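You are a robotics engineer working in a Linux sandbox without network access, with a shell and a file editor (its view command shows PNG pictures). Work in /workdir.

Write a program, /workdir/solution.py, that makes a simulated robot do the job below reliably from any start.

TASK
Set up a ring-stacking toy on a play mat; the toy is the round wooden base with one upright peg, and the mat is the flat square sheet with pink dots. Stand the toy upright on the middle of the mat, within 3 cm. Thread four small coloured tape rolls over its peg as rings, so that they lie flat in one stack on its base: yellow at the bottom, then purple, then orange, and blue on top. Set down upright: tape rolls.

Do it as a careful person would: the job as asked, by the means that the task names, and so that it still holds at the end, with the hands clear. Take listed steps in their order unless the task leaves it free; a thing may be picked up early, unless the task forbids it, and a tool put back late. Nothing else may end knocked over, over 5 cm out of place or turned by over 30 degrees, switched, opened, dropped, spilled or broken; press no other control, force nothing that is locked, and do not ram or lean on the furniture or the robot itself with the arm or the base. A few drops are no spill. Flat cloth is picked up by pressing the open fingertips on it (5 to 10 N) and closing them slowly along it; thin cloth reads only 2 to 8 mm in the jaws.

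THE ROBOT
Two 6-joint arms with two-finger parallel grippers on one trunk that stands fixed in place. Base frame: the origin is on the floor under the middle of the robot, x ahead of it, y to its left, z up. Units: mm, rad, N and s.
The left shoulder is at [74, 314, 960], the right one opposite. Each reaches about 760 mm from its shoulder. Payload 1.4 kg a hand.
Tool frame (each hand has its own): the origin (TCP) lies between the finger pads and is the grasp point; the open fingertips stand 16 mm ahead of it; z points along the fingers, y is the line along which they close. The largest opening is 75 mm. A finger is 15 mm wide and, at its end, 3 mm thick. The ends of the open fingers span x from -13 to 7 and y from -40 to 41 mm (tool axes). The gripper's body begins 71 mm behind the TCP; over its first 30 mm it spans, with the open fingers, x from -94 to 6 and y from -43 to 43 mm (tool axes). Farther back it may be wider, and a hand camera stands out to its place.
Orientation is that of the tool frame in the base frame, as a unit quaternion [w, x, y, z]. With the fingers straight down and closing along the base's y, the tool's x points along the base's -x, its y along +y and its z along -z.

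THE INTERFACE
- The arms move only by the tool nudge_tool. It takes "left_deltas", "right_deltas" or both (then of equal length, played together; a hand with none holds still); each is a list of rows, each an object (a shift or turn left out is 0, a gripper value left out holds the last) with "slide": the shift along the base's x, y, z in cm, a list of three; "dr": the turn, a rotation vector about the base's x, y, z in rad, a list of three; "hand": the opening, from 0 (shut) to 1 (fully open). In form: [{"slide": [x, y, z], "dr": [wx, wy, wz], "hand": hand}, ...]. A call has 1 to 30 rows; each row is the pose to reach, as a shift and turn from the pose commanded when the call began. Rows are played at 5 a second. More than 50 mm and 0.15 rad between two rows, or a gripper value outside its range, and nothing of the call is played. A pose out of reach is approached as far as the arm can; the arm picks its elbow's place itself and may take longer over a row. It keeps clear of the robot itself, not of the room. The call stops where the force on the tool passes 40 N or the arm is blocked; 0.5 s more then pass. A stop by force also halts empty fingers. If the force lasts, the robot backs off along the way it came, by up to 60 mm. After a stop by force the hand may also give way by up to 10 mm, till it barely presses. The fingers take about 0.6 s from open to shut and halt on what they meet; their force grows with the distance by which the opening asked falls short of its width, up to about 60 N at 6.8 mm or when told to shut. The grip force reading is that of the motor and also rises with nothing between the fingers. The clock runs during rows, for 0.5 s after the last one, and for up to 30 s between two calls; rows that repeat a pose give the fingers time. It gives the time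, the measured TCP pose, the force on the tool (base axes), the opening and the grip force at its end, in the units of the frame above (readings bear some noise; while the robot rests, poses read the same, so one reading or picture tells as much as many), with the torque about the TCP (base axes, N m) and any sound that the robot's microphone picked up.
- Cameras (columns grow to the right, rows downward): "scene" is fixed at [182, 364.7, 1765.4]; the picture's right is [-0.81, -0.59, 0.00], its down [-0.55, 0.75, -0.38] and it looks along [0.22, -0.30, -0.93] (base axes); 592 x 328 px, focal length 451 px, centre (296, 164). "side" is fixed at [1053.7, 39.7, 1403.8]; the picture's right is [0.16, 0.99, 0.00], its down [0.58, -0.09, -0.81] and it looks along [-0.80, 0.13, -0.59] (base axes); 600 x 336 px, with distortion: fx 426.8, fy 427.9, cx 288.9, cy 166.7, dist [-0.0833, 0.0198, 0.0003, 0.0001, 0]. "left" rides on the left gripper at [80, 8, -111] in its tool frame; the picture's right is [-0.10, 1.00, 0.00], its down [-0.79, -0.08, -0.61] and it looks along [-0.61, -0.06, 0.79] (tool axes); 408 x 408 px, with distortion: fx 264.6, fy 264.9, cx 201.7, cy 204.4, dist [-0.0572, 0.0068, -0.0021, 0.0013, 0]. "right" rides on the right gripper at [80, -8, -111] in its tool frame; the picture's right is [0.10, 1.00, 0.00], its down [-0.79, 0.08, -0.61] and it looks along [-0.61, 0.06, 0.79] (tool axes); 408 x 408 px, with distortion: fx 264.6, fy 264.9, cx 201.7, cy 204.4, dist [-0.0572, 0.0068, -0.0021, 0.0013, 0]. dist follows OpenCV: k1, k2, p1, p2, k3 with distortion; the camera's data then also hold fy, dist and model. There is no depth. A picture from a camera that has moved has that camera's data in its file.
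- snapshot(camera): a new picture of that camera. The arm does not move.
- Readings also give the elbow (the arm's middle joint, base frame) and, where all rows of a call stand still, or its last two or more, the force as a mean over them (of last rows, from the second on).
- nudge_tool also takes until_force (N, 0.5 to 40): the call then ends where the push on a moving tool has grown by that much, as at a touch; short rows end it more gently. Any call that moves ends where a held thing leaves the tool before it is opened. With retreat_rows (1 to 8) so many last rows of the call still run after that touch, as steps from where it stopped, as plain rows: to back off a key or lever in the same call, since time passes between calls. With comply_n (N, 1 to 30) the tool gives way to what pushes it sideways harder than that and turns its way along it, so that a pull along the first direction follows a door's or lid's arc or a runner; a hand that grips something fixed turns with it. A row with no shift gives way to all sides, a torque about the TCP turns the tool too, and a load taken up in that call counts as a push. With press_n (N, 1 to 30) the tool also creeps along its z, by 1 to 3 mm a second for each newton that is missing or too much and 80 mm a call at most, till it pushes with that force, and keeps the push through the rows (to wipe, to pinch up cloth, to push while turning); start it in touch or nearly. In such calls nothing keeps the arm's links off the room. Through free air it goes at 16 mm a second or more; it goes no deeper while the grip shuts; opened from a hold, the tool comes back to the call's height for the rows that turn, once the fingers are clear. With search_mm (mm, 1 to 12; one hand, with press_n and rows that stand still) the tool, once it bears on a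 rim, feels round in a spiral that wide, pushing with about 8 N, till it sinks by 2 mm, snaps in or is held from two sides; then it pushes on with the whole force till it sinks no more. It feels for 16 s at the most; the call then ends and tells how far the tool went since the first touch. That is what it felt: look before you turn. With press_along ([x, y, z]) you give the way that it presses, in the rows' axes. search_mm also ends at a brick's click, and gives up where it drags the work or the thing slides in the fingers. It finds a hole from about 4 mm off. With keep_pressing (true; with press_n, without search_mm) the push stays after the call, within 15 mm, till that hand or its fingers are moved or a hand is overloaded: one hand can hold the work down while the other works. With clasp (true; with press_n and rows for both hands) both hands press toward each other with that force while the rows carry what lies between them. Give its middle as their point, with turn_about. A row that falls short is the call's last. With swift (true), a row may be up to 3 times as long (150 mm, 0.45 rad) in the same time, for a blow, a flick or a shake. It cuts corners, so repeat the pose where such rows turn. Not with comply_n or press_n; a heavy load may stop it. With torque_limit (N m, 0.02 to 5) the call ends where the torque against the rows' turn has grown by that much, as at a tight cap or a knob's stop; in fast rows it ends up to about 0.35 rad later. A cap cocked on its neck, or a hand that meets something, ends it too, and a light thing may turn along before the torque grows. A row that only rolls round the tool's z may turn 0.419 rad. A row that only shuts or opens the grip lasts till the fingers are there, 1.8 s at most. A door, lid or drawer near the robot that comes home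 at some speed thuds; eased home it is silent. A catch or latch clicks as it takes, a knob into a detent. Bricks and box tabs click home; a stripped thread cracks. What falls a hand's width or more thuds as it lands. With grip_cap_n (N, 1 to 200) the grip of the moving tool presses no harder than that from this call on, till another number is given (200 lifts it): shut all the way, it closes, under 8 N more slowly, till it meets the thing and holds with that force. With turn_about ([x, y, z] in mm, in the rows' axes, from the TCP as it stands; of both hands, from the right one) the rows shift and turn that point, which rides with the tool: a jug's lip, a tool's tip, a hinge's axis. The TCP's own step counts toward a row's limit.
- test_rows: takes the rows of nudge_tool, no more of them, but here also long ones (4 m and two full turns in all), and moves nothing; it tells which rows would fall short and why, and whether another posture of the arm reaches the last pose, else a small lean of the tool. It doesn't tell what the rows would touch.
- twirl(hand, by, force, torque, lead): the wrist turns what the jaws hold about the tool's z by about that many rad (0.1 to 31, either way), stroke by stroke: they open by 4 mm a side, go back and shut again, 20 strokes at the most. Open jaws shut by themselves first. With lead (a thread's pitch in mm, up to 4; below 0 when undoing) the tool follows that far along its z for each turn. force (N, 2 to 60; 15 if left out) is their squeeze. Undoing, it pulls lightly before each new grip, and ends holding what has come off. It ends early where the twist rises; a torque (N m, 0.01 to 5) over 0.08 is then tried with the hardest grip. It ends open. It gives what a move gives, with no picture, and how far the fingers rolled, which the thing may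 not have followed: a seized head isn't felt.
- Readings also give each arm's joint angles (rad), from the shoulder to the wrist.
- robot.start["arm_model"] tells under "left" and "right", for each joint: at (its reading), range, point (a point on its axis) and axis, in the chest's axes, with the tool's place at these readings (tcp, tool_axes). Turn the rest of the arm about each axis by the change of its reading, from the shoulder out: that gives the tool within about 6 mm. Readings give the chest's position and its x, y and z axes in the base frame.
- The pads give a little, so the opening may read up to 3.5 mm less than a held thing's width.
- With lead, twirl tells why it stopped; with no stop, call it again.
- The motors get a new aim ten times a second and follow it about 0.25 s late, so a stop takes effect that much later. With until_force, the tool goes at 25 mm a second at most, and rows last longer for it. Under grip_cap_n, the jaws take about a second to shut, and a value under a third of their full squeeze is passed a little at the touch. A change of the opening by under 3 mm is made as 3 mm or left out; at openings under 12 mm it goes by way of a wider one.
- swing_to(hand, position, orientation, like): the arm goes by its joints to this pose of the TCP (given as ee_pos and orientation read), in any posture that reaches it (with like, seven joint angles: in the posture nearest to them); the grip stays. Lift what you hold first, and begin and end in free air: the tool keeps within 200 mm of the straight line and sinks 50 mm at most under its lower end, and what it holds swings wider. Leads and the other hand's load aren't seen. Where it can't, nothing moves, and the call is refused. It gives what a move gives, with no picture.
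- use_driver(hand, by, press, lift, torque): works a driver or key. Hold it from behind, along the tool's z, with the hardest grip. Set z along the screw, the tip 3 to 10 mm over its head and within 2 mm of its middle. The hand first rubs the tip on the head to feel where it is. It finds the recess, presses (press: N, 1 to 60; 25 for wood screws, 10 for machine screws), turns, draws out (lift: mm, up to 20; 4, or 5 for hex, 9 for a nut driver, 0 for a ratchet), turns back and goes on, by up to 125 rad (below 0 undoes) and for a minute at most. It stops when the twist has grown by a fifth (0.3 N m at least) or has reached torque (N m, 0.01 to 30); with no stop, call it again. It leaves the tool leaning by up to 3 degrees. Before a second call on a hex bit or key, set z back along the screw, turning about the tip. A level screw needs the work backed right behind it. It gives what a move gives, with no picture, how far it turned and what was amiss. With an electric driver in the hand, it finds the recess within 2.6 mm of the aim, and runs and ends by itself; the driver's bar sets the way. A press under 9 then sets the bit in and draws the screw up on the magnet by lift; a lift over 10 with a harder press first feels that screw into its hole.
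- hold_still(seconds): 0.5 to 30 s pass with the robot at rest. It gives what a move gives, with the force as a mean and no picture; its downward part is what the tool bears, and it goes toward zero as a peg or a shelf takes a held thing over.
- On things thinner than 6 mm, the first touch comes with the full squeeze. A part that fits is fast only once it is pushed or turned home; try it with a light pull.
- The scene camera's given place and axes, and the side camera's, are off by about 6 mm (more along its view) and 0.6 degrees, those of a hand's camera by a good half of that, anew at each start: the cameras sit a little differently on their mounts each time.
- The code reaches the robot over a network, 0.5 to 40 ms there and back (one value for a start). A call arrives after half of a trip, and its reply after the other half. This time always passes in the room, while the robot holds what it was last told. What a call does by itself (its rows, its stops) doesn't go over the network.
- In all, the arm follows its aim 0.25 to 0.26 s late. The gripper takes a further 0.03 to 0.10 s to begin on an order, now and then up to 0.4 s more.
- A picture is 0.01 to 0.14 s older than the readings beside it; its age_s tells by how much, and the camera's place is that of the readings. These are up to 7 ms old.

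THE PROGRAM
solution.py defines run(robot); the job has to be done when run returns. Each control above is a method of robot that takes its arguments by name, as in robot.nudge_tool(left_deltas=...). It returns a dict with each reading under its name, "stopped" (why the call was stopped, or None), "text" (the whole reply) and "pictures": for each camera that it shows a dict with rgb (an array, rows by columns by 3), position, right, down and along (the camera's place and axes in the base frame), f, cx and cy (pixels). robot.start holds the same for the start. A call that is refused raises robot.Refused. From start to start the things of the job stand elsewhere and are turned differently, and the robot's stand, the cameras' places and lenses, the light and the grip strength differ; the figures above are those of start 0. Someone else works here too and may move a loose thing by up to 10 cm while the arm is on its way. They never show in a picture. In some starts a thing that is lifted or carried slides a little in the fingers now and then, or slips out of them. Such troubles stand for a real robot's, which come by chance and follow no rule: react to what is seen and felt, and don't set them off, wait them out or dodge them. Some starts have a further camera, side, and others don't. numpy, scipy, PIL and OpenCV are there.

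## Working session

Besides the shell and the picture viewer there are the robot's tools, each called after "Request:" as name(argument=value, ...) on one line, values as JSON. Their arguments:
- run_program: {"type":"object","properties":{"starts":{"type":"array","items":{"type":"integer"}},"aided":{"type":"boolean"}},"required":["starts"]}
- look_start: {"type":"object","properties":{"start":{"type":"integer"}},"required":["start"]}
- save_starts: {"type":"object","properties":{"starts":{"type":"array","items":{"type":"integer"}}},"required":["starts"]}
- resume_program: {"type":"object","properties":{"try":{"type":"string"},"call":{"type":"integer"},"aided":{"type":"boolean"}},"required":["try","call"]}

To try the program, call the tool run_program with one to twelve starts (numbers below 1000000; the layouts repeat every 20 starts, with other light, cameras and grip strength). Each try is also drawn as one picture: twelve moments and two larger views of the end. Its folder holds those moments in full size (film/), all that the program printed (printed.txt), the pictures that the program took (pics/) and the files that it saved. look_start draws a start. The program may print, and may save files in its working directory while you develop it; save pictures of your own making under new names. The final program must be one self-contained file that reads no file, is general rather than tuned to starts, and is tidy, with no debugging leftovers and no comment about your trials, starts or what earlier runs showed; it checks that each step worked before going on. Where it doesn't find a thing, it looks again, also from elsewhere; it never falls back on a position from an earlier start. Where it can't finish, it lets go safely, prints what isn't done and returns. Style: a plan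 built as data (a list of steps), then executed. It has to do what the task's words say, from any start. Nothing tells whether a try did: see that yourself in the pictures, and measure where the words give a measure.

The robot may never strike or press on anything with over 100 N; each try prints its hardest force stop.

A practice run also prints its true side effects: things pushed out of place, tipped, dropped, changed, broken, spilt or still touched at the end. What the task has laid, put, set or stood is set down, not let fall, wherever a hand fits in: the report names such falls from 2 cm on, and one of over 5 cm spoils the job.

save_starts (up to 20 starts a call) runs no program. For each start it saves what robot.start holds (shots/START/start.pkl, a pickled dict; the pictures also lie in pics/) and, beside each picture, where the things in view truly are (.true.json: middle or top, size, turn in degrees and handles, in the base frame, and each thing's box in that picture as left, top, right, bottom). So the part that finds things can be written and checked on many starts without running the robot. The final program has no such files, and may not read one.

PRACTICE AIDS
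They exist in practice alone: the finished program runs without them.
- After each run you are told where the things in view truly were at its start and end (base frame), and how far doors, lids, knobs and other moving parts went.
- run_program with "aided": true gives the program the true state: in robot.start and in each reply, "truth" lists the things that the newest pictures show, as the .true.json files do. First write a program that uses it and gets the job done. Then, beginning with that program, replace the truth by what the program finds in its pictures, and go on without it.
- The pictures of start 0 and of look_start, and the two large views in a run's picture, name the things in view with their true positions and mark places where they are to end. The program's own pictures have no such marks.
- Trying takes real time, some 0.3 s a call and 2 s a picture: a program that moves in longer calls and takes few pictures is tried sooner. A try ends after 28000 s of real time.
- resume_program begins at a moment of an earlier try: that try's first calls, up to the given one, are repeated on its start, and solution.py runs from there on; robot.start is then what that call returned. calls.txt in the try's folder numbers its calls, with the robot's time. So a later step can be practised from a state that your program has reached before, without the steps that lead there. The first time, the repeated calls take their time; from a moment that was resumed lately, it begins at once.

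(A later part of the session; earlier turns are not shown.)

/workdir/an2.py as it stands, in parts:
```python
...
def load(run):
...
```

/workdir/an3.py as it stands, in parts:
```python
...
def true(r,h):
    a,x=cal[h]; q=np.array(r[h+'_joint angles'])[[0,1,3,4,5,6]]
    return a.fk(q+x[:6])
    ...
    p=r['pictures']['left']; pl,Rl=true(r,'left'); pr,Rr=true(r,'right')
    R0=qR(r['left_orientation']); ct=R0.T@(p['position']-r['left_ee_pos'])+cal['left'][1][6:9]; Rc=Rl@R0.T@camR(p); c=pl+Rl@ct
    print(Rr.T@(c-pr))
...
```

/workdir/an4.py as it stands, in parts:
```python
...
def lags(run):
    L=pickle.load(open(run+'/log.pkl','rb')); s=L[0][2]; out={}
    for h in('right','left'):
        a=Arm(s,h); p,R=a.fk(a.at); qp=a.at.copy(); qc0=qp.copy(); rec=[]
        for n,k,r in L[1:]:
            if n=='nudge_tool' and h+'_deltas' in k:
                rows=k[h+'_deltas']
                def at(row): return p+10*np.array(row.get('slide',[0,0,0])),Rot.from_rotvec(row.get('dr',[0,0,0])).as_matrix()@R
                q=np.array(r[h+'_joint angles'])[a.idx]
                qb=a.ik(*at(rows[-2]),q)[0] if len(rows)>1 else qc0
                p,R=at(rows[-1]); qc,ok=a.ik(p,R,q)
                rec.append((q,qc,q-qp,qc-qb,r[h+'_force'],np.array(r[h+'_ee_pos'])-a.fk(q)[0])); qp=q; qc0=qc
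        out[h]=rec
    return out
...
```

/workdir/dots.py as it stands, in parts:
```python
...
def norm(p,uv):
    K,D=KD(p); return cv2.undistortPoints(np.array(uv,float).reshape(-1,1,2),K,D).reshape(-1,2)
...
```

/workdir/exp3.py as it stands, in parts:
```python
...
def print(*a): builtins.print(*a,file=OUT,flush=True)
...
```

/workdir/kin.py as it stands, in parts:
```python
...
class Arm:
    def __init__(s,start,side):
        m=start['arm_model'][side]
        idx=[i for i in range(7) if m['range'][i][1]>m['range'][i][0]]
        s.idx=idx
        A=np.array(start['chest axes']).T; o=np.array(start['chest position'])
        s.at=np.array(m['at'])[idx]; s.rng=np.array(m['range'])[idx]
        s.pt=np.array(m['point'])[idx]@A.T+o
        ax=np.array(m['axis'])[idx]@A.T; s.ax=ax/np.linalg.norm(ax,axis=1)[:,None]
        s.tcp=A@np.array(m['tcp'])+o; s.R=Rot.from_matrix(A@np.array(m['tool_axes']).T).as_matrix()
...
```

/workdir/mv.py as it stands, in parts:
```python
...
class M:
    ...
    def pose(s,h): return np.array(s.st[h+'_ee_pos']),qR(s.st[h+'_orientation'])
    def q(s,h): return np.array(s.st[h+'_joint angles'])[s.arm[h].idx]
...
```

View /workdir/v/a.png

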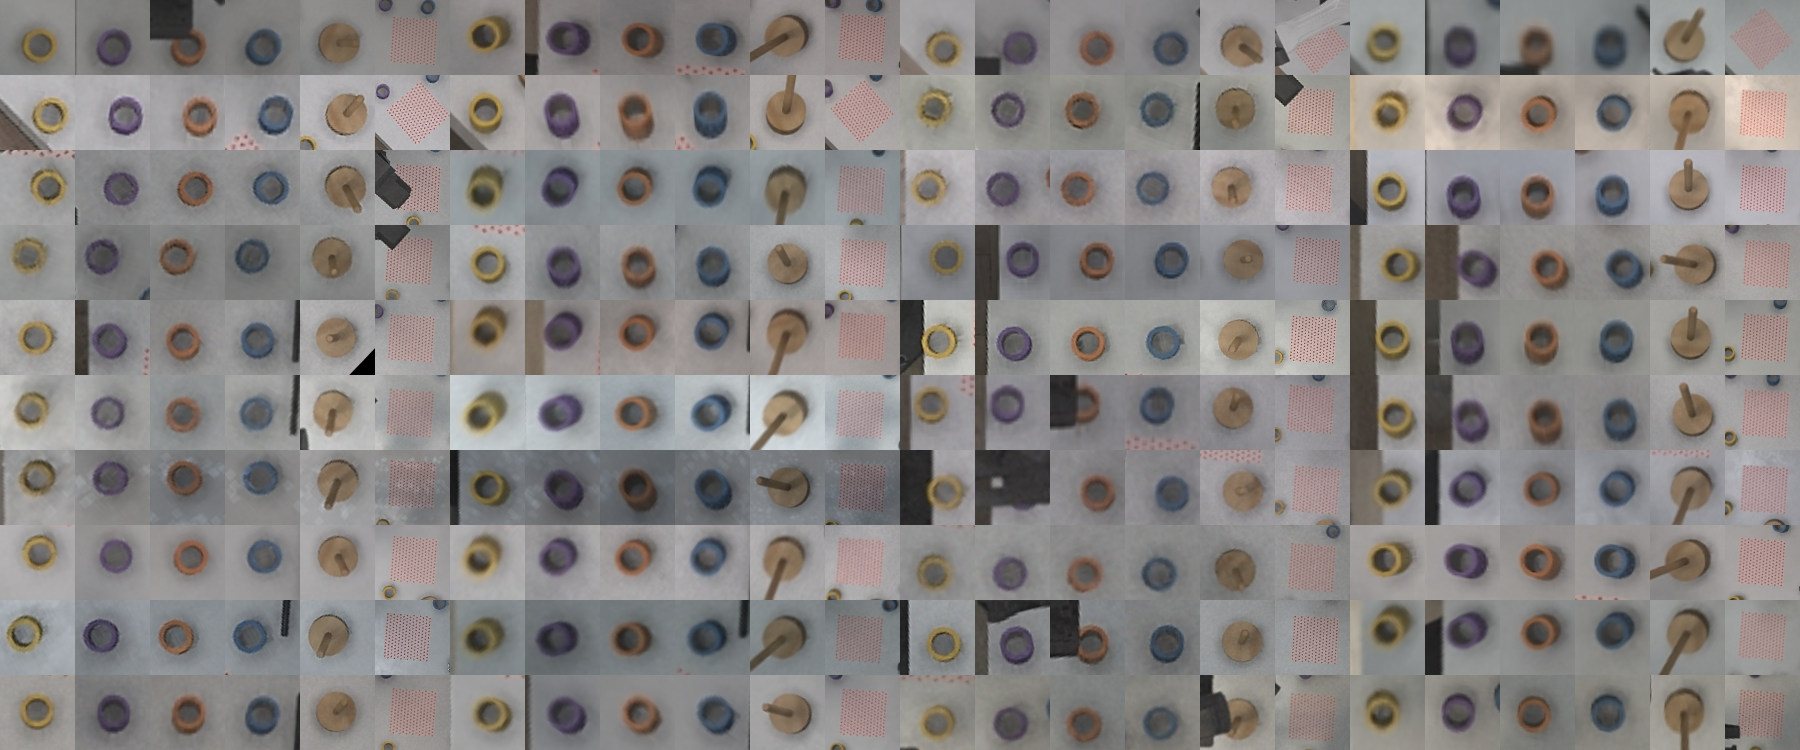

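```bash
cd /workdir; mkdir -p src; cat > src/a_head.py <<'E'
"""Stand a ring-stacking toy on its mat and thread four tape rolls over its peg.

The things are found by colour and shape.  Each arm is calibrated on the dots of the mat, and
every grasp and set-down is steered by fitting the thing's outline in the hand's camera.
Units are mm and rad; poses are true poses in the base frame unless they are called readings.
"""
from dataclasses import dataclass, field

import cv2
import numpy as np
from scipy.optimize import least_squares
from scipy.spatial import cKDTree
from scipy.spatial.transform import Rotation

HANDS = ("left", "right")
ORDER = ("yellow", "purple", "orange", "blue")

# Sizes of the things.
ROLL_RADIUS, ROLL_HOLE, ROLL_HEIGHT = 22.0, 16.0, 15.0
BASE_RADIUS, BASE_HEIGHT, PEG_RADIUS, PEG_TOP = 40.0, 12.0, 7.0, 104.0
MAT_DOTS, MAT_PITCH = 14, 152.0 / 14
DESK_HEIGHT = 750.0          # first guess; it is measured on the mat

# Hue (degrees) and saturation of each thing after white balance.
COLOURS = {"yellow": (73.0, 0.45), "purple": (-60.0, 0.24), "orange": (51.5, 0.45),
           "blue": (-117.0, 0.29), "toy": (61.7, 0.27), "mat": (33.0, 0.14)}

UP = np.array([0.0, 0.0, 1.0])


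class Trouble(Exception):
    """A step did not go as planned; it may be tried again."""


def unit(v):
    return v / np.linalg.norm(v, axis=-1, keepdims=True)


def turn(vector):
    return Rotation.from_rotvec(vector).as_matrix()


def turn_vector(matrix):
    return Rotation.from_matrix(matrix).as_rotvec()


def wrap(angle):
    return (angle + np.pi) % (2 * np.pi) - np.pi


def angle_between(a, b):
    return np.arccos(np.clip(np.dot(a, b), -1, 1))


def flat_distance(a, b):
    return float(np.hypot(a[0] - b[0], a[1] - b[1]))


def frame_on(axis):
    """Axes (as columns) whose third one is the given direction."""
    first = unit(np.cross(np.eye(3)[np.argmin(np.abs(axis))], axis))
    return np.column_stack([first, np.cross(axis, first), axis])


def tool_axes(heading, tilt):
    """Tool with level jaws; a positive tilt points the fingers forward along the heading."""
    heading, tilt = np.broadcast_arrays(heading, tilt)
    return (turn(heading[..., None] * UP) @ turn(tilt[..., None] * [0.0, -1.0, 0.0])
            @ np.diag([-1.0, 1.0, -1.0]))


def heading_and_tilt(axes):
    heading = np.arctan2(-axes[0, 1], axes[1, 1])
    forward = axes[0, 2] * np.cos(heading) + axes[1, 2] * np.sin(heading)
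    return heading, np.arctan2(forward, -axes[2, 2])


@dataclass
class Thing:
    """A roll or the toy: the middle of its lower face, and its axis."""
    name: str
    foot: np.ndarray
    axis: np.ndarray = field(default_factory=UP.copy)
    match: float = 0.0

    @property
    def cylinders(self):
        """(radius, bottom, top) along the axis."""
        if self.name == "toy":
            return [(BASE_RADIUS, 0.0, BASE_HEIGHT), (PEG_RADIUS, BASE_HEIGHT, PEG_TOP)]
        return [(ROLL_RADIUS, 0.0, ROLL_HEIGHT)]

    @property
    def middle(self):
        return self.at(self.cylinders[0][2] / 2)

    @property
    def lean(self):
        return angle_between(self.axis, UP)

    def at(self, height):
        return self.foot + height * self.axis

    def moved(self, point, axes):
        """The thing, given in a frame at this pose, as seen from outside that frame."""
        return Thing(self.name, point + axes @ self.foot, axes @ self.axis, self.match)

    def relative(self, point, axes):
        return self.moved(-axes.T @ point, axes.T)

E
cat > src/b_vision.py <<'E'

# ---------------------------------------------------------------------------------- vision

def finger_outline(side, opening, reach=-62.0):
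    """Corners of one finger in the tool frame, from its tip back to z = reach."""
    corners = []
    for z in (16.0, reach):
        back = (16.0 - z) / 78.0
        for x in (6.0 + 2.5 * back, -5.0 - 80.0 * back):
            for y in (2.0 * back, 2.5 + 24.0 * back):
                corners.append([x, side * (opening / 2 + y), z])
    return np.array(corners)


class View:
    """One picture with its camera's place; for a hand's camera also the tool's pose."""

    def __init__(self, picture):
        self.lens = np.array([[picture["f"], 0, picture["cx"]],
                              [0, picture.get("fy", picture["f"]), picture["cy"]], [0, 0, 1.0]])
        self.distortion = np.array(picture.get("dist", np.zeros(5)), float)
        self.point = np.array(picture["position"], float)
        self.axes = Rotation.from_matrix(
            np.column_stack([picture[k] for k in ("right", "down", "along")])).as_matrix()
        self.rgb = self.white_balanced(np.asarray(picture["rgb"], np.float32) + 1)
        self.size = self.rgb.shape[1::-1]
        self.free = np.ones(self.rgb.shape[:2], bool)
        self.tool = self.joints = self.opening = None

    @staticmethod
    def white_balanced(rgb):
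        pixels = rgb[::2, ::2].reshape(-1, 3)
        level = pixels.mean(1)
        tint = pixels[(level >= np.percentile(level, 55)) & (level < 250)]
        tint = tint / tint.mean(1, keepdims=True)
        white = np.ones(3, np.float32)
        for spread in (0.2, 0.1, 0.05):
            near = np.abs(tint - white).max(1) < spread
            if near.any():
                white = np.median(tint[near], 0)
        return rgb / white

    def hide_gripper(self):
        """Mark the pixels that the fingers and the gripper's body cover."""
        body = [[x, y, z] for x in (10, -94) for y in (-75, 75) for z in (-58, -100)]
        covered = np.zeros(self.free.shape, np.uint8)
        for part in (finger_outline(1, self.opening), finger_outline(-1, self.opening), body):
            pixels = self.project(self.tool[0] + np.array(part) @ self.tool[1].T)
            cv2.fillConvexPoly(covered, cv2.convexHull(np.round(pixels).astype(np.int32)), 1)
        covered[int(0.85 * self.size[1]):] = 1
        self.free = cv2.dilate(covered, np.ones((7, 7), np.uint8)) == 0

    def project(self, points):
        local = (np.asarray(points, float) - self.point) @ self.axes
        depth = np.maximum(local[..., 2], 1.0)
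        x, y = np.clip(local[..., 0] / depth, -2, 2), np.clip(local[..., 1] / depth, -2, 2)
        k1, k2, p1, p2 = self.distortion[:4]
        r2 = x * x + y * y
        gain = 1 + k1 * r2 + k2 * r2 * r2
        bent = np.stack([x * gain + 2 * p1 * x * y + p2 * (r2 + 2 * x * x),
                         y * gain + p1 * (r2 + 2 * y * y) + 2 * p2 * x * y], -1)
        return bent * np.diag(self.lens)[:2] + self.lens[:2, 2]

    def rays(self, pixels):
        pixels = np.asarray(pixels, float)
        flat = cv2.undistortPoints(pixels.reshape(-1, 1, 2), self.lens, self.distortion)[:, 0]
        return (np.c_[flat, np.ones(len(flat))] @ self.axes.T).reshape(pixels.shape[:-1] + (3,))

    def top_view(self, centre, half, step):
        """The picture laid onto the level plane through centre: colours, valid cells, places."""
        ticks = np.arange(-half, half + step / 2, step)
        places = centre + np.dstack(np.meshgrid(ticks, ticks) + (np.zeros((len(ticks),) * 2),))
        pixels = self.project(places).astype(np.float32)
        rgb = cv2.remap(self.rgb, pixels, None, cv2.INTER_LINEAR, borderMode=cv2.BORDER_REPLICATE)
        valid = cv2.remap(self.free.astype(np.uint8), pixels, None, cv2.INTER_NEAREST) > 0
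        return rgb, valid & ((places - self.point) @ self.axes[:, 2] > 20), places


def likeness(rgb, name):
    """Per pixel, how much of a thing's colour it has: 0 on grey or other hues, 1 on the thing."""
    red, green, blue = np.moveaxis(rgb, -1, 0)
    hue, saturation = COLOURS[name]
    chroma = ((red - green) / 2 ** 0.5 + 1j * (red + green - 2 * blue) / 6 ** 0.5)
    chroma = chroma * np.exp(-1j * np.radians(hue)) / (rgb.mean(-1) + 10)
    width = np.radians(8.0 if name in ("yellow", "orange", "toy") else 20.0)
    off_hue = np.abs(chroma.imag) / (width * np.abs(chroma.real) + 0.012)
    return (np.maximum(chroma.real, 0) / saturation / (1 + off_hue ** 6)).astype(np.float32)


def sector_means(image, valid, inner, outer, step, count=6):
    """Means of the image over the sectors of a ring round each cell; nan where it is hidden."""
    ticks = np.arange(-int(outer / step), int(outer / step) + 1) * step
    x, y = np.meshgrid(ticks, ticks)
    ring = (np.hypot(x, y) >= inner) & (np.hypot(x, y) <= outer)
    sector = np.floor((np.arctan2(y, x) + np.pi) / (2 * np.pi) * count) % count
    weight, means = valid.astype(np.float32), []
    for index in range(count):
        kernel = (ring & (sector == index)).astype(np.float32)
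        kernel /= kernel.sum()
        seen = cv2.filter2D(weight, -1, kernel, borderType=cv2.BORDER_CONSTANT)
        total = cv2.filter2D(image * weight, -1, kernel, borderType=cv2.BORDER_CONSTANT)
        means.append(np.where(seen > 0.4, total / np.maximum(seen, 0.4), np.nan))
    return np.array(means)


def candidates(view, name, centre, half):
    """Likely places of a thing within a square of the desk, as (score, foot), best first."""
    # Height of the face that is sought, cell size, its ring of colour, the bare ring round it.
    height, step, face, margin = {
        "toy": (BASE_HEIGHT, 3.0, (14, 35), (50, 62)),
        "mat": (0.0, 5.0, (45, 72), (108, 125)),
    }.get(name, (ROLL_HEIGHT - 2, 2.0, (15, 22), (31, 38)))
    rgb, valid, places = view.top_view(centre + height * UP, half, step / 2)
    rgb, valid, places = cv2.blur(rgb, (2, 2))[::2, ::2], valid[::2, ::2], places[::2, ::2]
    if name == "mat":
        amount = likeness(cv2.GaussianBlur(rgb, (0, 0), 1.2), name)
        amount = np.clip(np.minimum(amount, 3.0 - 1.4 * amount), 0, 1)
    else:
        amount = np.minimum(likeness(rgb, name), 0.8) / 0.8
    inside = np.sort(np.nan_to_num(sector_means(amount, valid, *face, step), nan=0.3), 0)
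    outside = np.nan_to_num(sector_means(amount, valid, *margin, step), nan=0.15)
    score = (inside.mean(0) + inside[:3].mean(0)) / 2 - 1.3 * outside.mean(0)
    if name in ORDER:
        score -= 0.7 * np.nan_to_num(sector_means(amount, valid, 0, 7, step, 1)[0], nan=0.3)
    peaks = (score == cv2.dilate(score, np.ones((15, 15), np.uint8))) & (score > 0.2)
    found = [(float(s), p - height * UP) for s, p in zip(score[peaks], places[peaks])]
    return sorted(found, key=lambda c: -c[0])[:4]


def outline_distance(thing, eye, rays, hollow=True):
    """How far (mm) each ray passes outside the thing's coloured parts; negative on them."""
    axes = frame_on(thing.axis)
    start, rays = (eye - thing.foot) @ axes, rays @ axes
    x, y = rays[..., 0], rays[..., 1]
    climb = np.where(np.abs(rays[..., 2]) < 1e-6, 1e-6, rays[..., 2])
    nearest = -(start[0] * x + start[1] * y) / (x * x + y * y + 1e-12)
    distance = np.inf
    for radius, bottom, top in thing.cylinders:
        low, high = (bottom - start[2]) / climb, (top - start[2]) / climb
        enter, leave = np.maximum(np.minimum(low, high), 0), np.maximum(np.maximum(low, high), 0)
        along = np.clip(nearest, enter, leave)
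        distance = np.minimum(distance, np.hypot(start[0] + along * x, start[1] + along * y) - radius)
        if hollow and thing.name in ORDER:
            hole = ROLL_HOLE - np.hypot(start[0] + enter * x, start[1] + enter * y)
            distance = np.maximum(distance, hole)
    return distance


def fit_outline(view, guess, hidden=(), shift=(30.0, 30.0, 3.0), lean=0.01, blurs=(4.0, 2.0, 1.0)):
    """Move a guess till its outline matches the picture; shift and lean say how far it may be off.

    hidden lists things that may cover it.  The result's match is the overlap of model and
    picture, from 0 to 1; it is 0 where too little of the thing is in view.
    """
    rim = frame_on(guess.axis)[:, :2] @ [np.cos(np.arange(12) * np.pi / 6), np.sin(np.arange(12) * np.pi / 6)]
    corners = view.project(np.vstack([guess.at(z) + radius * rim.T
                                      for radius, *ends in guess.cylinders for z in ends]))
    pad = 6 * blurs[0] + 6
    low = np.maximum(corners.min(0) - pad, 0).astype(int)
    high = np.minimum(corners.max(0) + pad, view.size).astype(int)
    if (high - low).min() < 12:
        return Thing(guess.name, guess.foot, guess.axis)
    window = np.s_[low[1]:high[1], low[0]:high[0]]
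    rays = view.rays(np.dstack(np.meshgrid(np.arange(low[0], high[0]), np.arange(low[1], high[1]))))
    usable = view.free[window].copy()
    for other in hidden:
        usable &= outline_distance(other, view.point, rays, hollow=False) > 3.0
    seen = np.clip((likeness(cv2.GaussianBlur(view.rgb[window], (0, 0), 0.6), guess.name) - 0.3) / 0.35, 0, 1)
    across = frame_on(guess.axis)[:, :2]
    spread = np.r_[shift, lean, lean, 0.5]

    def placed(x):
        axis = unit(guess.axis + across @ x[3:5])
        return Thing(guess.name, guess.middle + x[:3] - axis * guess.cylinders[0][2] / 2, axis)

    x = np.zeros(6)
    for blur in blurs + blurs[-1:]:
        distance = outline_distance(placed(x), view.point, rays)
        slope = np.hypot(*np.gradient(distance))
        slope = np.clip(cv2.dilate(slope, np.ones((3, 3))), 0.05, 50)
        band = usable & (np.abs(distance) < slope * (3 * blur + 2))
        if band.sum() < 80:
            return Thing(guess.name, guess.foot, guess.axis)
        weight = cv2.GaussianBlur(usable.astype(np.float32), (0, 0), 0.6 * blur)
        target = (cv2.GaussianBlur(seen * usable, (0, 0), 0.6 * blur) / (weight + 1e-6))[band]
        band_rays, band_slope = rays[band], slope[band]

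        def residual(x):
            pixels = outline_distance(placed(x), view.point, band_rays) / band_slope - x[5]
            return np.r_[(0.5 - 0.5 * np.tanh(pixels / blur) - target) / blur, x / spread]

        x = least_squares(residual, x, x_scale=np.r_[1, 1, 1, 0.03, 0.03, 0.5], max_nfev=8).x
    thing = placed(x)
    distance = outline_distance(thing, view.point, rays)
    near = usable & (outline_distance(thing, view.point, rays, hollow=False) < 6.0)
    model, picture = (distance < 0) & near, (seen > 0.5) & near
    if model.sum() > max(60, 0.2 * (distance < 0).sum()):
        thing.match = (model & picture).sum() / (model | picture).sum()
    return thing


def find_fingertips(view):
    """Pixels of the two fingertips, by matching their outline; None against a dark ground."""
    point, axes = view.tool
    brightness = np.log(view.rgb[..., 0] + 10)
    tips = []
    for side in (-1, 1):
        outline = view.project(point + finger_outline(side, view.opening, -10.0) @ axes.T)
        tip = view.project(point + axes @ [6.0, side * view.opening / 2, 16.0])
        corner = np.round(tip).astype(int) - [14, 8]
        template = np.zeros((26 * 8, 28 * 8), np.float32)
        cv2.fillConvexPoly(template, cv2.convexHull(np.round((outline - corner + 0.5) * 8 - 0.5).astype(np.int32)), -1)
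        template = cv2.GaussianBlur(cv2.resize(template, (28, 26), interpolation=cv2.INTER_AREA), (0, 0), 0.8)
        reach = 26
        area = brightness[corner[1] - reach:corner[1] + 26 + reach, corner[0] - reach:corner[0] + 28 + reach]
        score = cv2.matchTemplate(area, template, cv2.TM_CCOEFF_NORMED)
        row, column = np.add(np.unravel_index(score[1:-1, 1:-1].argmax(), (2 * reach - 1,) * 2), 1)
        if score[row, column] < 0.88:
            return None
        fine = [(c - a) / (2 * (2 * b - a - c))
                for a, b, c in (score[row, column - 1:column + 2], score[row - 1:row + 2, column])]
        tips.append(tip + [column - reach, row - reach] + np.array(fine))
    return np.array(tips)


def find_dots(view, centre):
    """Places on the desk plane of the pink dots round centre."""
    step = 0.8
    rgb, valid, places = view.top_view(centre, 190.0, step)
    redness = np.log(rgb[..., 0] + 5) - np.log(rgb[..., 1] + 5)
    blob = cv2.GaussianBlur(redness, (0, 0), 1.5 / step) - cv2.GaussianBlur(redness, (0, 0), 3.5 / step)
    pink = likeness(cv2.GaussianBlur(rgb, (0, 0), 3.0 / step), "mat") > 0.35
    inside = cv2.erode(valid.astype(np.uint8), np.ones((7, 7), np.uint8), borderValue=0) > 0
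    rows, columns = np.nonzero((blob == cv2.dilate(blob, np.ones((7, 7)))) & (blob > 0.04) & inside & pink)
    fine = []
    for down, right in ((0, 1), (1, 0)):
        before, after = blob[rows - down, columns - right], blob[rows + down, columns + right]
        fine.append((after - before) / (2 * (2 * blob[rows, columns] - before - after) + 1e-9))
    return places[rows, columns] + step * np.c_[fine[0], fine[1], np.zeros(len(rows))]


def number_dots(dots):
    """Give the dots their places on the mat's staggered grid, in pitches from any one of them.

    Returns the indices of the dots that belong to the grid and their places, or None.
    """
    if len(dots) < 30:
        return None
    tree = cKDTree(dots)
    spacing, neighbours = tree.query(dots, 7)
    uneven = np.linalg.norm(dots[neighbours].mean(1) - dots, axis=1) + np.abs(spacing[:, 1:] - 11.7).max(1)
    ring = np.array([[0, 1], [-1, 0.5], [-1, -0.5], [0, -1], [1, -0.5], [1, 0.5]])
    best = None
    for seed in np.argsort(uneven)[:4]:
        around = dots[neighbours[seed, 1:]] - dots[seed]
        around = around[np.argsort(np.arctan2(around[:, 1], around[:, 0]))]
        for start in range(3):
            mapping = cv2.findHomography(np.roll(around, start, 0), ring)[0]
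            for radius in (2.3, 3.5, 5.5, 9.0, 20.0, 20.0):
                if mapping is None:
                    break
                free = cv2.perspectiveTransform((dots - dots[seed])[None], mapping)[0]
                column = np.round(free[:, 0])
                grid = np.c_[column, np.round(free[:, 1] - column % 2 / 2) + column % 2 / 2]
                on = (np.linalg.norm(free - grid, axis=1) < 0.13) & (np.linalg.norm(grid, axis=1) < radius)
                mapping = cv2.findHomography(dots[on] - dots[seed], grid[on])[0] if on.sum() > 5 else None
            if mapping is None or on.sum() < 30:
                continue
            stretch = np.linalg.svd(np.linalg.lstsq(np.c_[grid[on], np.ones(on.sum())], dots[on], rcond=None)[0][:2])[1]
            merit = on.sum() * (stretch[1] / stretch[0]) ** 2
            if best is None or merit > best[0]:
                best = merit, np.flatnonzero(on), grid[on]
    return best and best[1:]


def sight_mat(view, centre):
    """The camera's pose in the mat's frame, and whether the dots fix the mat's middle; or None."""
    dots = find_dots(view, centre)
    numbered = number_dots(dots[:, :2])
    if numbered is None:
        return None
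    dots, grid = dots[numbered[0]], numbered[1]
    to_desk = np.linalg.lstsq(np.c_[grid, np.ones(len(grid))], dots[:, :2], rcond=None)[0]
    last = MAT_DOTS - 1
    options = []
    for first_column in range(int(grid[:, 0].min()) - 8, int(grid[:, 0].min()) + 6):
        for first_row in range(int(grid[:, 1].min()) - 9, int(grid[:, 1].min()) + 6):
            middle = np.array([first_column + last / 2, first_row + first_column % 2 / 2 + last / 2 + 0.25])
            covered = np.abs(grid - middle).max(1) < MAT_DOTS / 2
            options.append((-covered.sum(), flat_distance(np.r_[middle, 1] @ to_desk, centre), middle, covered))
    options.sort(key=lambda option: option[:2])
    count, _, middle, covered = options[0]
    model = np.c_[(grid[covered] - middle) * MAT_PITCH, np.zeros(-count)]
    local = (dots[covered] - view.point) @ view.axes
    image = local[:, :2] / local[:, 2:]
    angle = np.arctan2(to_desk[0, 1] - to_desk[1, 0], to_desk[0, 0] + to_desk[1, 1])
    mat_axes = turn(angle * UP)
    start = mat_axes.T @ (view.point - np.r_[np.r_[middle, 1] @ to_desk, centre[2]])

    def residual(x):
        local = (model - start - x[:3]) @ (turn(x[3:]) @ mat_axes.T @ view.axes)
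        return ((local[:, :2] / local[:, 2:] - image) * view.lens[0, 0]).ravel()

    fit = least_squares(residual, np.zeros(6), loss="cauchy", f_scale=0.3, x_scale=[1, 1, 1, 0.005, 0.005, 0.005])
    if np.median(np.abs(fit.fun)) > 0.35 or -count < 0.9 * len(grid):
        return None
    return start + fit.x[:3], turn(fit.x[3:]) @ mat_axes.T @ view.axes, options[1][0] - count >= 2

E
cat > t_cand.py <<'E'
import pickle,json,sys,time
exec(open('src/a_head.py').read()); exec(open('src/b_vision.py').read())
np.set_printoptions(precision=2,suppress=True,linewidth=200)
names=['yellow','purple','orange','blue','toy','mat']; t0=time.time()
good={n:[] for n in names}; bad={n:[] for n in names}
for s in map(int,sys.argv[1:]):
    d=pickle.load(open(f'shots/{s}/start.pkl','rb')); T=json.load(open(f'shots/{s}/pics/000_scene.true.json'))['things']
    tr=[t for t in T if t['name']=='washi tape roll']+[t for t in T if t['name']=='tape roll stand']+[t for t in T if 'dotted' in t['name']]
    for cam in('scene','side'):
        if cam not in d['pictures']: continue
        v=View(d['pictures'][cam])
        for n,t in zip(names,tr):
            C=[c for c in candidates(v,n,np.array([400,0,750.]),660) if 100<c[1][0]<760]
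            g=[c[0] for c in C if flat_distance(c[1],t['centre'])<35]; b=[c for c in C if flat_distance(c[1],t['centre'])>=35]
            good[n].append(max(g,default=0)); bad[n].append(max([c[0] for c in b],default=0))
            if good[n][-1]<0.35 or bad[n][-1]>good[n][-1]-0.15: print(s,cam,n,'good %.2f'%good[n][-1],[(round(c[0],2),c[1][:2].round().tolist()) for c in b[:2]])
for n in names: print(n,np.percentile(good[n],[5,25,50,95]),np.percentile(bad[n],[50,90,100]))
print(time.time()-t0)
E
python3 t_cand.py $(seq 0 19)
```

```text
10 scene mat good 0.00 [(0.43, [385.0, -245.0]), (0.34, [745.0, -455.0])]
10 side orange good 0.26 []
10 side blue good 0.34 []
15 scene orange good 0.32 []
16 scene purple good 0.00 []
yellow [0.55 0.68 0.76 0.94] [0. 0. 0.]
purple [0.5  0.6  0.66 0.78] [0. 0. 0.]
orange [0.53 0.74 0.81 0.92] [0. 0. 0.]
blue [0.6  0.65 0.74 0.84] [0. 0. 0.]
toy [0.87 0.91 0.94 0.99] [0.31 0.37 0.44]
mat [0.6  0.76 0.81 0.88] [0.1  0.26 0.43]
137.7558069229126
```

```bash
cd /workdir; ls . src runs; cat > t_fine.py <<'E'
import pickle,json,sys,time
exec(open('src/a_head.py').read()); exec(open('src/b_vision.py').read())
np.set_printoptions(precision=2,suppress=True,linewidth=200)
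def qR(q): return Rotation.from_quat([q[1],q[2],q[3],q[0]]).as_matrix()
def views(run):
    L=pickle.load(open(run+'/log.pkl','rb')); st={}
    T=L[0][2]['truth']; T=T['things'] if isinstance(T,dict) else T
    for i,(n,k,r) in enumerate(L):
        st.update(r)
        if n=='snapshot' and k['camera'] in HANDS:
            h=k['camera']; v=View(r['pictures'][h]); v.tool=(np.array(st[h+'_ee_pos']),qR(st[h+'_orientation'])); v.opening=st[h+'_opening']; v.hide_gripper()
            yield i,h,v,T
if __name__=='__main__':
  for run in sys.argv[1:]:
    tips={h:[] for h in HANDS}; res=[]; t0=time.time(); n=0
    for i,h,v,T in views(run):
        mat=np.array([t for t in T if 'dotted' in t['name']][0]['centre'])
        s=sight_mat(v,mat); n+=1
        res.append('-' if s is None else ('F' if s[2] else 'p'))
        t=find_fingertips(v)
        if t is not None and v.opening>70:
            pr=v.project(v.tool[0]+np.array([[6,sd*v.opening/2,16] for sd in(-1,1)])@v.tool[1].T)
            tips[h].append((t-pr).ravel())
    print(run,''.join(res),(time.time()-t0)/n)
    for h in tips:
        if tips[h]: print(h,len(tips[h]),np.median(tips[h],0),np.std(tips[h],0))
E
python3 t_fine.py runs/002_start0 runs/003_start18 runs/003_start3 runs/003_start11 runs/004_start2
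```

```text
.:
an1.py
an2.py
an3.py
an4.py
col.py
devlib.py
dots.py
exp1.py
exp2.py
exp3.py
kin.py
lay.py
mont.py
mv.py
pics
runs
sheet.py
shots
solution.py
src
start0
t_cand.py
v

runs:
002_start0
003_start11
003_start18
003_start3
004_start2

src:
a_head.py
b_vision.py
runs/002_start0 FFF-FFFFFFFF 0.07086503505706787
right 8 [-1.97  2.41  4.21  2.19] [0.86 0.46 0.74 0.37]
runs/003_start18 FpFFFFFFFFFFFpFFFFFFFFFFFFFFFFFFFFFpFFFFFFFFF 0.06349595917595757
left 20 [-2.32  6.03 -3.77  6.34] [0.94 1.08 0.62 0.96]
right 16 [-0.95 -3.07 -2.65 -2.57] [6.35 2.02 0.36 0.75]
runs/003_start3 FFFFpFFFFFFFFFFFFFFFFFFFFFFFFFFFFFFFFFFFFFFFF 0.06312623553805881
left 18 [5.46 7.16 7.13 5.26] [1.17 1.32 1.78 1.46]
right 15 [-7.26 -2.83 -2.   -1.77] [0.33 0.47 0.5  0.27]
runs/003_start11 FFFFpFFFFFFFFFFFFFFFFFFFFFFFFFFFFFFFFFFFFFFFF 0.06386729876200357
left 19 [ 0.23  0.95 -7.7  -0.45] [2.29 1.   2.49 0.93]
right 16 [-3.01  0.77 -0.64  0.5 ] [0.52 0.43 0.58 0.31]
runs/004_start2 FFFFppFp------pp-- 0.05171063211229113
left 6 [-0.66  9.34  0.65  9.22] [0.93 1.19 1.21 1.6 ]
right 9 [-4.86  1.67 -3.02  2.04] [0.32 0.72 0.37 0.53]
```

```bash
cd /workdir; cat > t_tip.py <<'E'
exec(open('t_fine.py').read().split("if __name__")[0])
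ims=[]
for run in ['runs/003_start11','runs/004_start2']:
    got={}
    for i,h,v,T in views(run):
        t=find_fingertips(v)
        if t is None or got.get(h,0)>=1: continue
        got[h]=got.get(h,0)+1
        for k,sd in enumerate((-1,1)):
            pr=v.project(v.tool[0]+np.array([6,sd*v.opening/2,16])@v.tool[1].T)
            o=v.project(v.tool[0]+finger_outline(sd,v.opening,-10.)@v.tool[1].T)+t[k]-pr
            c=np.round(t[k]).astype(int)-[25,10]
            im=np.clip(v.rgb[c[1]:c[1]+50,c[0]:c[0]+50,::-1]*1.5,0,255).astype(np.uint8)
            im=cv2.resize(im,None,fx=8,fy=8,interpolation=cv2.INTER_CUBIC)
            cv2.polylines(im,[cv2.convexHull(np.round((o-c+0.5)*8-0.5).astype(np.int32))],True,(0,255,0))
            ims.append(im)
cv2.imwrite('v/a.png',np.vstack([np.hstack(ims[:4]),np.hstack(ims[4:8])]))
E
python3 t_tip.py
```

```text
(no output)
```

View /workdir/v/a.png

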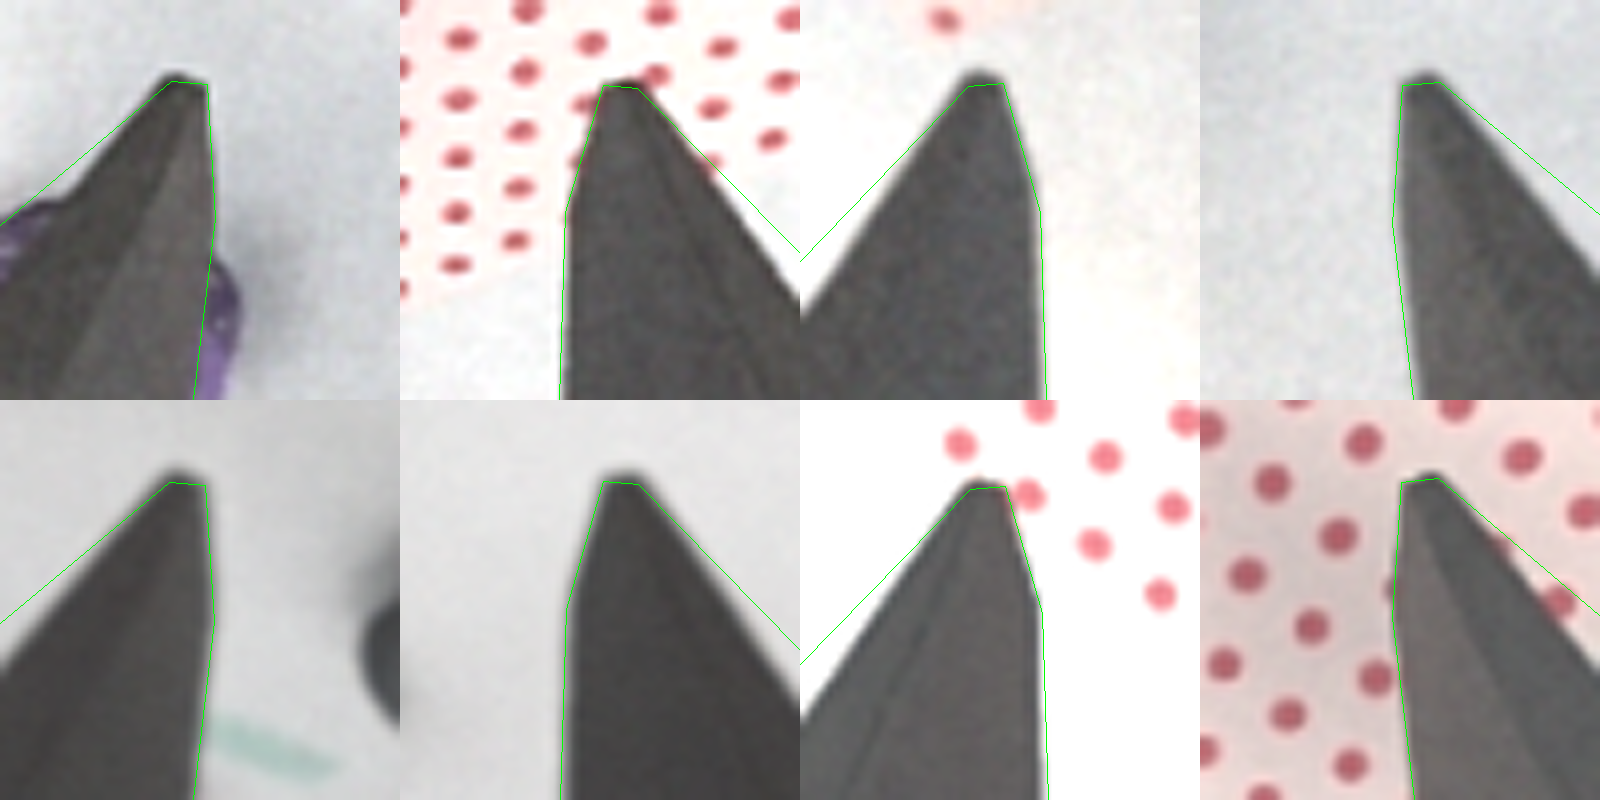

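```bash
cd /workdir; python3 - <<'E'
s=open('src/b_vision.py').read()
s=s.replace("for y in (2.0 * back, 2.5 + 24.0 * back):","for y in (2.0 * back, 2.5 + 12.0 * back + 13.0 * back ** 2):")
open('src/b_vision.py','w').write(s)
E
cat > src/c_arm.py <<'E'

# ------------------------------------------------------------------------- arms and calibration

# How far each joint trails its command while it moves.
FRICTION = np.array([0.003, 0.0125, 0.008, 0.006, 0.006, 0.006])
FULL_OPENING = 75.0


class Arm:
    """Kinematics of one arm, and where its joints are and were told to be."""

    def __init__(self, hand, start):
        self.hand = hand
        model = start["arm_model"][hand]
        chest, origin = np.array(start["chest axes"]).T, np.array(start["chest position"])
        used = [i for i, (low, high) in enumerate(model["range"]) if high > low]
        self.used, self.rest = used, np.array(model["at"])[used]
        self.low, self.high = np.array(model["range"])[used].T
        self.pivots = np.array(model["point"])[used] @ chest.T + origin
        self.spindles = unit(np.array(model["axis"])[used] @ chest.T)
        self.tool = (chest @ model["tcp"] + origin,
                     Rotation.from_matrix(chest @ np.array(model["tool_axes"]).T).as_matrix())
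        camera = View(start["pictures"][hand])
        self.camera = self.tool[1].T @ (camera.point - self.tool[0]), self.tool[1].T @ camera.axes
        self.joints, self.command = self.rest.copy(), self.rest.copy()
        self.opening = start[hand + "_opening"]

    def chain(self, joints):
        """Tool point and axes, and each joint's pivot and spindle, for rows of joint angles."""
        change = np.asarray(joints) - self.rest
        axes, shift = np.broadcast_to(np.eye(3), change.shape[:-1] + (3, 3)), 0.0
        pivots, spindles = [], []
        for index, (pivot, spindle) in enumerate(zip(self.pivots, self.spindles)):
            pivots.append(axes @ pivot + shift)
            spindles.append(axes @ spindle)
            cross, angle = np.cross(np.eye(3), spindle), change[..., index, None, None]
            axes = axes @ (np.eye(3) + np.sin(angle) * cross + (1 - np.cos(angle)) * (cross @ cross))
            shift = pivots[-1] - axes @ pivot
        return axes @ self.tool[0] + shift, axes @ self.tool[1], np.stack(pivots, -2), np.stack(spindles, -2)

    def forward(self, joints):
        return self.chain(joints)[:2]

    def inverse(self, point, axes, guess, low, high):
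        """Joint angles within limits that come nearest to the poses, and the miss in mm."""
        joints = np.clip(guess, low, high)
        for _ in range(25):
            at, at_axes, pivots, spindles = self.chain(joints)
            error = np.concatenate([point - at, 150 * turn_vector(axes @ np.swapaxes(at_axes, -1, -2))], -1)
            if np.abs(error).max() < 0.02:
                break
            rates = np.concatenate([np.cross(spindles, at[..., None, :] - pivots), 150 * spindles], -1)
            push = (rates @ error[..., None])[..., 0]
            rates = rates * ~(((joints <= low) & (push < 0)) | ((joints >= high) & (push > 0)))[..., None]
            step = np.linalg.solve(rates @ np.swapaxes(rates, -1, -2) + 60 * np.eye(6), rates @ error[..., None])[..., 0]
            step /= np.maximum(1, np.abs(step).max(-1, keepdims=True) / 0.4)
            joints = np.clip(joints + step, low, high)
        return joints, np.linalg.norm(error, axis=-1)

    def bearing(self, point):
        """Direction of a point from the arm's foot."""
        return np.arctan2(point[..., 1] - self.pivots[0, 1], point[..., 0] - self.pivots[0, 0])

    def solve(self, point, heading, tilt, margin=0.07):
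        """Joint angles for level jaws, clear of the joints' ends and of a straight elbow."""
        point, sense = np.asarray(point, float), self.spindles[0, 2]
        bearing, heading, tilt = np.broadcast_arrays(self.bearing(point), heading, tilt)
        guess = np.broadcast_to([0.0, 0.8, 1.3, 0.9, np.pi / 2, 0.0], bearing.shape + (6,)).copy()
        guess[..., 0], guess[..., 5] = sense * bearing, -sense * wrap(heading - bearing)
        low = self.low + margin
        low[2] += 0.35
        return self.inverse(point, tool_axes(heading, tilt), guess, low, self.high - margin)

    def read_pose(self, point, axes):
        self.joints = self.inverse(point, axes, self.joints, self.low - 0.1, self.high + 0.1)[0]

    def read(self, reply):
        w, x, y, z = reply[self.hand + "_orientation"]
        self.joints = np.array(reply[self.hand + "_joint angles"])[self.used]
        self.read_pose(np.array(reply[self.hand + "_ee_pos"]), Rotation.from_quat([x, y, z, w]).as_matrix())
        self.opening = reply[self.hand + "_opening"]

    def commands_for(self, path):
        """Commands that lead a path of joint readings by what friction will hold back."""
        reached, command, commands = self.joints, self.command, []
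        for joints in path:
            way = np.where(np.abs(joints - reached) > 0.001, np.sign(joints - reached), 0)
            lead = np.maximum(FRICTION, np.minimum(way * (command - reached), 2 * FRICTION)
                              - 0.3 * np.abs(joints - reached))
            command = np.where(way == 0, command, joints + way * lead)
            reached = np.where(way == 0, reached, joints)
            commands.append(command)
        return np.array(commands)


class Calibration:
    """Kalman filter for what the readings leave out.

    Its state: for each arm six joint offsets and its camera's shift and turn on the gripper,
    then the mat's middle (x, y and the desk's height) and its turn.
    """

    def __init__(self, arms):
        self.arms = arms
        arm = np.r_[np.radians([0.7, 0.8, 1.0, 1.2, 2.0, 3.0]), [3.5] * 3, np.radians([0.3] * 3)]
        self.state = np.r_[np.zeros(24), 0.0, 0.0, DESK_HEIGHT, 0.0]
        self.spread = np.diag(np.r_[arm, arm, 200.0, 200.0, 30.0, 1.0] ** 2)

    @property
    def mat(self):
        return self.state[24:27].copy()

    @property
    def desk(self):
        return self.state[26]

    def errors(self, hand, state=None):
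        return (self.state if state is None else state)[12 * HANDS.index(hand):][:12]

    def offsets(self, hand):
        return self.errors(hand)[:6]

    def mount(self, hand, state=None):
        errors, (point, axes) = self.errors(hand, state), self.arms[hand].camera
        return point + errors[6:9], turn(errors[9:]) @ axes

    def poses(self, hand, joints, state=None):
        """True poses of the tool and of its camera at these joint readings."""
        point, axes = self.arms[hand].forward(joints + self.errors(hand, state)[:6])
        eye, eye_axes = self.mount(hand, state)
        return (point, axes), (point + axes @ eye, axes @ eye_axes)

    def place(self, hand, view):
        view.tool, (view.point, view.axes) = self.poses(hand, view.joints)
        view.hide_gripper()

    def update(self, residual, gate):
        """Take in a measurement, given as residuals in standard deviations, unless it is far off."""
        state, steps = self.state, 1e-3 * np.sqrt(np.diag(self.spread))
        for _ in range(3):
            now = residual(state)
            rates = np.column_stack([(residual(state + step) - now) / step.sum() for step in np.diag(steps)])
            surprise = -now + rates @ (state - self.state)
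            inverse = np.linalg.inv(rates @ self.spread @ rates.T + np.eye(len(now)))
            gain = self.spread @ rates.T @ inverse
            state = self.state + gain @ surprise
        if surprise @ inverse @ surprise > gate:
            return False
        spread = self.spread - gain @ rates @ self.spread
        self.state, self.spread = state, (spread + spread.T) / 2
        return True

    def learn_fingertips(self, hand, view):
        pixels = find_fingertips(view)
        if pixels is None:
            return False
        seen = view.rays(pixels) @ view.axes
        tips = np.array([[6.0, side * view.opening / 2, 16.0] for side in (-1, 1)])

        def residual(state):
            eye, eye_axes = self.mount(hand, state)
            local = (tips - eye) @ eye_axes
            return ((local[:, :2] / local[:, 2:] - seen[:, :2]) * view.lens[0, 0] / 0.8).ravel()

        return self.update(residual, 25)

    def learn_mat(self, hand, view, near):
        """Use the dots in a picture.  True if they show where the mat lies now."""
        sight = sight_mat(view, near)
        if sight is None:
            return False
        eye, eye_axes, whole = sight
        angle = turn_vector(view.axes @ eye_axes.T)[2]
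        if abs(wrap(angle - self.state[27])) > np.pi / 2:
            eye, eye_axes, angle = eye * [-1, -1, 1], np.diag([-1.0, -1.0, 1.0]) @ eye_axes, angle + np.pi

        def residual(state):
            (tool, _), (point, axes) = self.poses(hand, view.joints, state)
            mat_axes = turn(state[27] * UP)
            seen_axes = mat_axes @ eye_axes
            seen_tool = state[24:27] + mat_axes @ eye + seen_axes @ axes.T @ (tool - point)
            return np.r_[(tool - seen_tool) / 1.2, turn_vector(axes @ seen_axes.T) / np.radians(0.2)]

        known = self.spread[24, 24] < 100.0 ** 2
        if known and self.update(residual, 40):
            return True
        if not whole:
            return False
        before = self.state.copy(), self.spread.copy()
        loose = [24, 25, 27]
        self.state[loose] = np.r_[(view.point - turn(angle * UP) @ eye)[:2], angle]
        self.spread[loose, :] = self.spread[:, loose] = 0
        self.spread[loose, loose] = [200.0 ** 2, 200.0 ** 2, 1.0]
        if self.update(residual, 40):
            return True
        self.state, self.spread = before
        return False

E
cat > t_cal.py <<'E'
import pickle,json,sys,time
for f in 'a_head b_vision c_arm'.split(): exec(open(f'src/{f}.py').read())
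np.set_printoptions(precision=1,suppress=True,linewidth=200)
def replay(run,verbose=False,maxn=99):
    L=pickle.load(open(run+'/log.pkl','rb')); s=L[0][2]
    T=s['truth']; T=T['things'] if isinstance(T,dict) else T
    arms={h:Arm(h,s) for h in HANDS}; cal=Calibration(arms); V=[]; cnt={h:0 for h in HANDS}
    mat=np.array([t for t in T if 'dotted' in t['name']][0]['centre'])
    for i,(n,k,r) in enumerate(L):
        if 'left_ee_pos' in r:
            for a in arms.values(): a.read(r)
        if n=='snapshot' and k['camera'] in HANDS:
            h=k['camera']; a=arms[h]; v=View(r['pictures'][h]); ax=v.axes@a.camera[1].T; a.read_pose(v.point-ax@a.camera[0],ax)
            v.joints=a.joints; v.opening=a.opening; cal.place(h,v); V.append((i,h,v)); cnt[h]+=1
            if cnt[h]>maxn: continue
            t0=time.time()
            f=cal.learn_fingertips(h,v); cal.place(h,v); m=cal.learn_mat(h,v,mat)
            if verbose and (cnt[h] in(1,2,3,6,18) or not m): print(i,h,f,m,np.degrees(cal.offsets(h)),cal.errors(h)[6:9],np.degrees(cal.errors(h)[9:]),cal.mat-mat,'%.2f'%(time.time()-t0))
    for i,h,v in V: cal.place(h,v)
    return cal,V,T,mat
if __name__=='__main__':
    for run in sys.argv[1:]: print(run); replay(run,True)
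E
python3 t_fine.py runs/003_start18 runs/003_start11 runs/004_start2; python3 t_cal.py runs/003_start18 runs/003_start11 | sed 's/  */ /g'
```

```text
runs/003_start18 FpFFFFFFFFFFFpFFFFFFFFFFFFFFFFFFFFFpFFFFFFFFF 0.06258888244628906
left 20 [-2.54  5.59 -3.53  5.69] [0.98 0.96 0.66 1.05]
right 15 [-1.12 -3.48 -2.35 -2.88] [0.5  0.87 0.39 0.85]
runs/003_start11 FFFFpFFFFFFFFFFFFFFFFFFFFFFFFFFFFFFFFFFFFFFFF 0.063528929816352
left 19 [-0.03  0.19 -7.19 -0.43] [2.25 0.93 2.5  0.9 ]
right 16 [-3.18  0.45 -0.34  0.15] [0.57 0.32 0.61 0.29]
runs/004_start2 FFFFppFp------pp-- 0.06761223740047878
left 7 [-0.59  9.03  0.86  9.08] [1.05 1.32 1.22 1.36]
right 9 [-5.01  1.01 -2.79  1.65] [0.25 0.76 0.4  0.44]
runs/003_start18
3 right False True [-0. -0. -0.1 -0.1 -0.1 -0. ] [-0. -0. -0.] [ 0. -0. -0.] [ 1.2 2.5 -1.1] 0.10
5 right False True [-0. -0.1 0.3 -0.2 -0.3 -0.4] [ 0.5 -0.8 -0.7] [0.1 0.1 0. ] [ 1.9 1.6 -1.7] 0.09
7 right True True [-0. -0.2 -0.1 0.1 0.2 0.3] [ 0.3 0.3 -2.7] [-0.2 -0.1 -0.2] [0.5 0.7 3.2] 0.09
13 right True True [-0. -0.3 0.4 -0.2 0. 0.1] [ 0.3 0.6 -1.9] [ 0. -0.3 -0.2] [-0.4 0.1 1.3] 0.09
37 right True True [-0. -0.5 0.6 -0.1 -0.1 0.1] [ 0.1 0.8 -1.9] [ 0.1 -0.2 -0.1] [-0.6 -0. 1.7] 0.10
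40 left True True [ 0.1 -0.2 -0. 0.5 -0.4 -3. ] [2.3 2.4 1.4] [-0. 0.1 0. ] [-1. 0.5 1. ] 0.09
42 left True True [-0.1 0. -0.1 0.3 -0.3 -3.4] [2.1 2.4 1. ] [-0. 0.2 0. ] [ 0.2 -0.5 0.8] 0.09
44 left True True [-0.2 0.1 -0.1 0.4 -0.5 -3.5] [2. 2. 1.1] [-0.2 0.2 0. ] [-0.1 0.1 0.7] 0.09
50 left True True [-0.3 0. 0.2 0.1 -0.4 -3.5] [2. 1.9 1.2] [-0.2 0.2 0. ] [-0.3 1. -0. ] 0.10
74 left True True [-0.3 0.1 0.1 0.1 -0.5 -3.7] [2.1 2.2 1.2] [-0.1 0.1 0.1] [ 0.5 0.9 -0.4] 0.10
runs/003_start11
3 right True True [ 0. 0.1 0.2 0.3 1.8 -0.4] [-1.4 1.2 2.5] [ 0. -0. -0.] [-3.3 8.9 -0.8] 0.09
5 right True True [0. 0.5 0.6 0.9 1.6 5.3] [-0.9 0.7 2.7] [-0.2 -0.2 0. ] [-3.2 0.7 -4.8] 0.09
7 right True True [0. 0.4 0.7 0.9 1.6 5.2] [-1.1 0.6 2.8] [-0.3 -0.2 0. ] [-4.1 0.9 -4.1] 0.08
13 right True True [0. 0.2 0.1 1.6 1.5 5.5] [-1. 0.7 2.7] [-0.2 -0.2 0.1] [-3.7 0.7 -0.5] 0.08
37 right True True [-0. -0. 0.8 1.2 1.5 5.1] [-1.1 0.7 2.7] [-0.3 -0.1 0.1] [-3.7 -0.3 -1.7] 0.08
40 left True True [-0.4 -0. 0. -0.2 -2. -2.7] [ 3.2 0. -6.5] [-0.1 -0.1 0.2] [-1.6 -2.7 -1.3] 0.09
42 left True True [-0.5 -0.4 0.7 -0.5 -2.1 -2.5] [ 3.4 -0.1 -7.1] [-0.2 -0.1 0.2] [-2.3 -2.3 -1.2] 0.08
44 left True True [-0.5 -0.4 0.8 -0.4 -2.2 -2.3] [ 3.7 -0.3 -7.3] [-0.3 -0.2 0.3] [-3.4 -1.6 -1. ] 0.09
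50 left True True [-0.5 -0.4 0.8 -0.5 -2.1 -2.2] [ 3.8 -0.1 -7.5] [-0.3 -0.2 0.3] [-3.4 -1.8 -0.8] 0.10
74 left True True [-0.4 -0.3 0.6 -0.5 -2.2 -2.3] [ 3.9 0.2 -8. ] [-0.2 -0.1 0.4] [-2.4 -2.5 -0.9] 0.09
```

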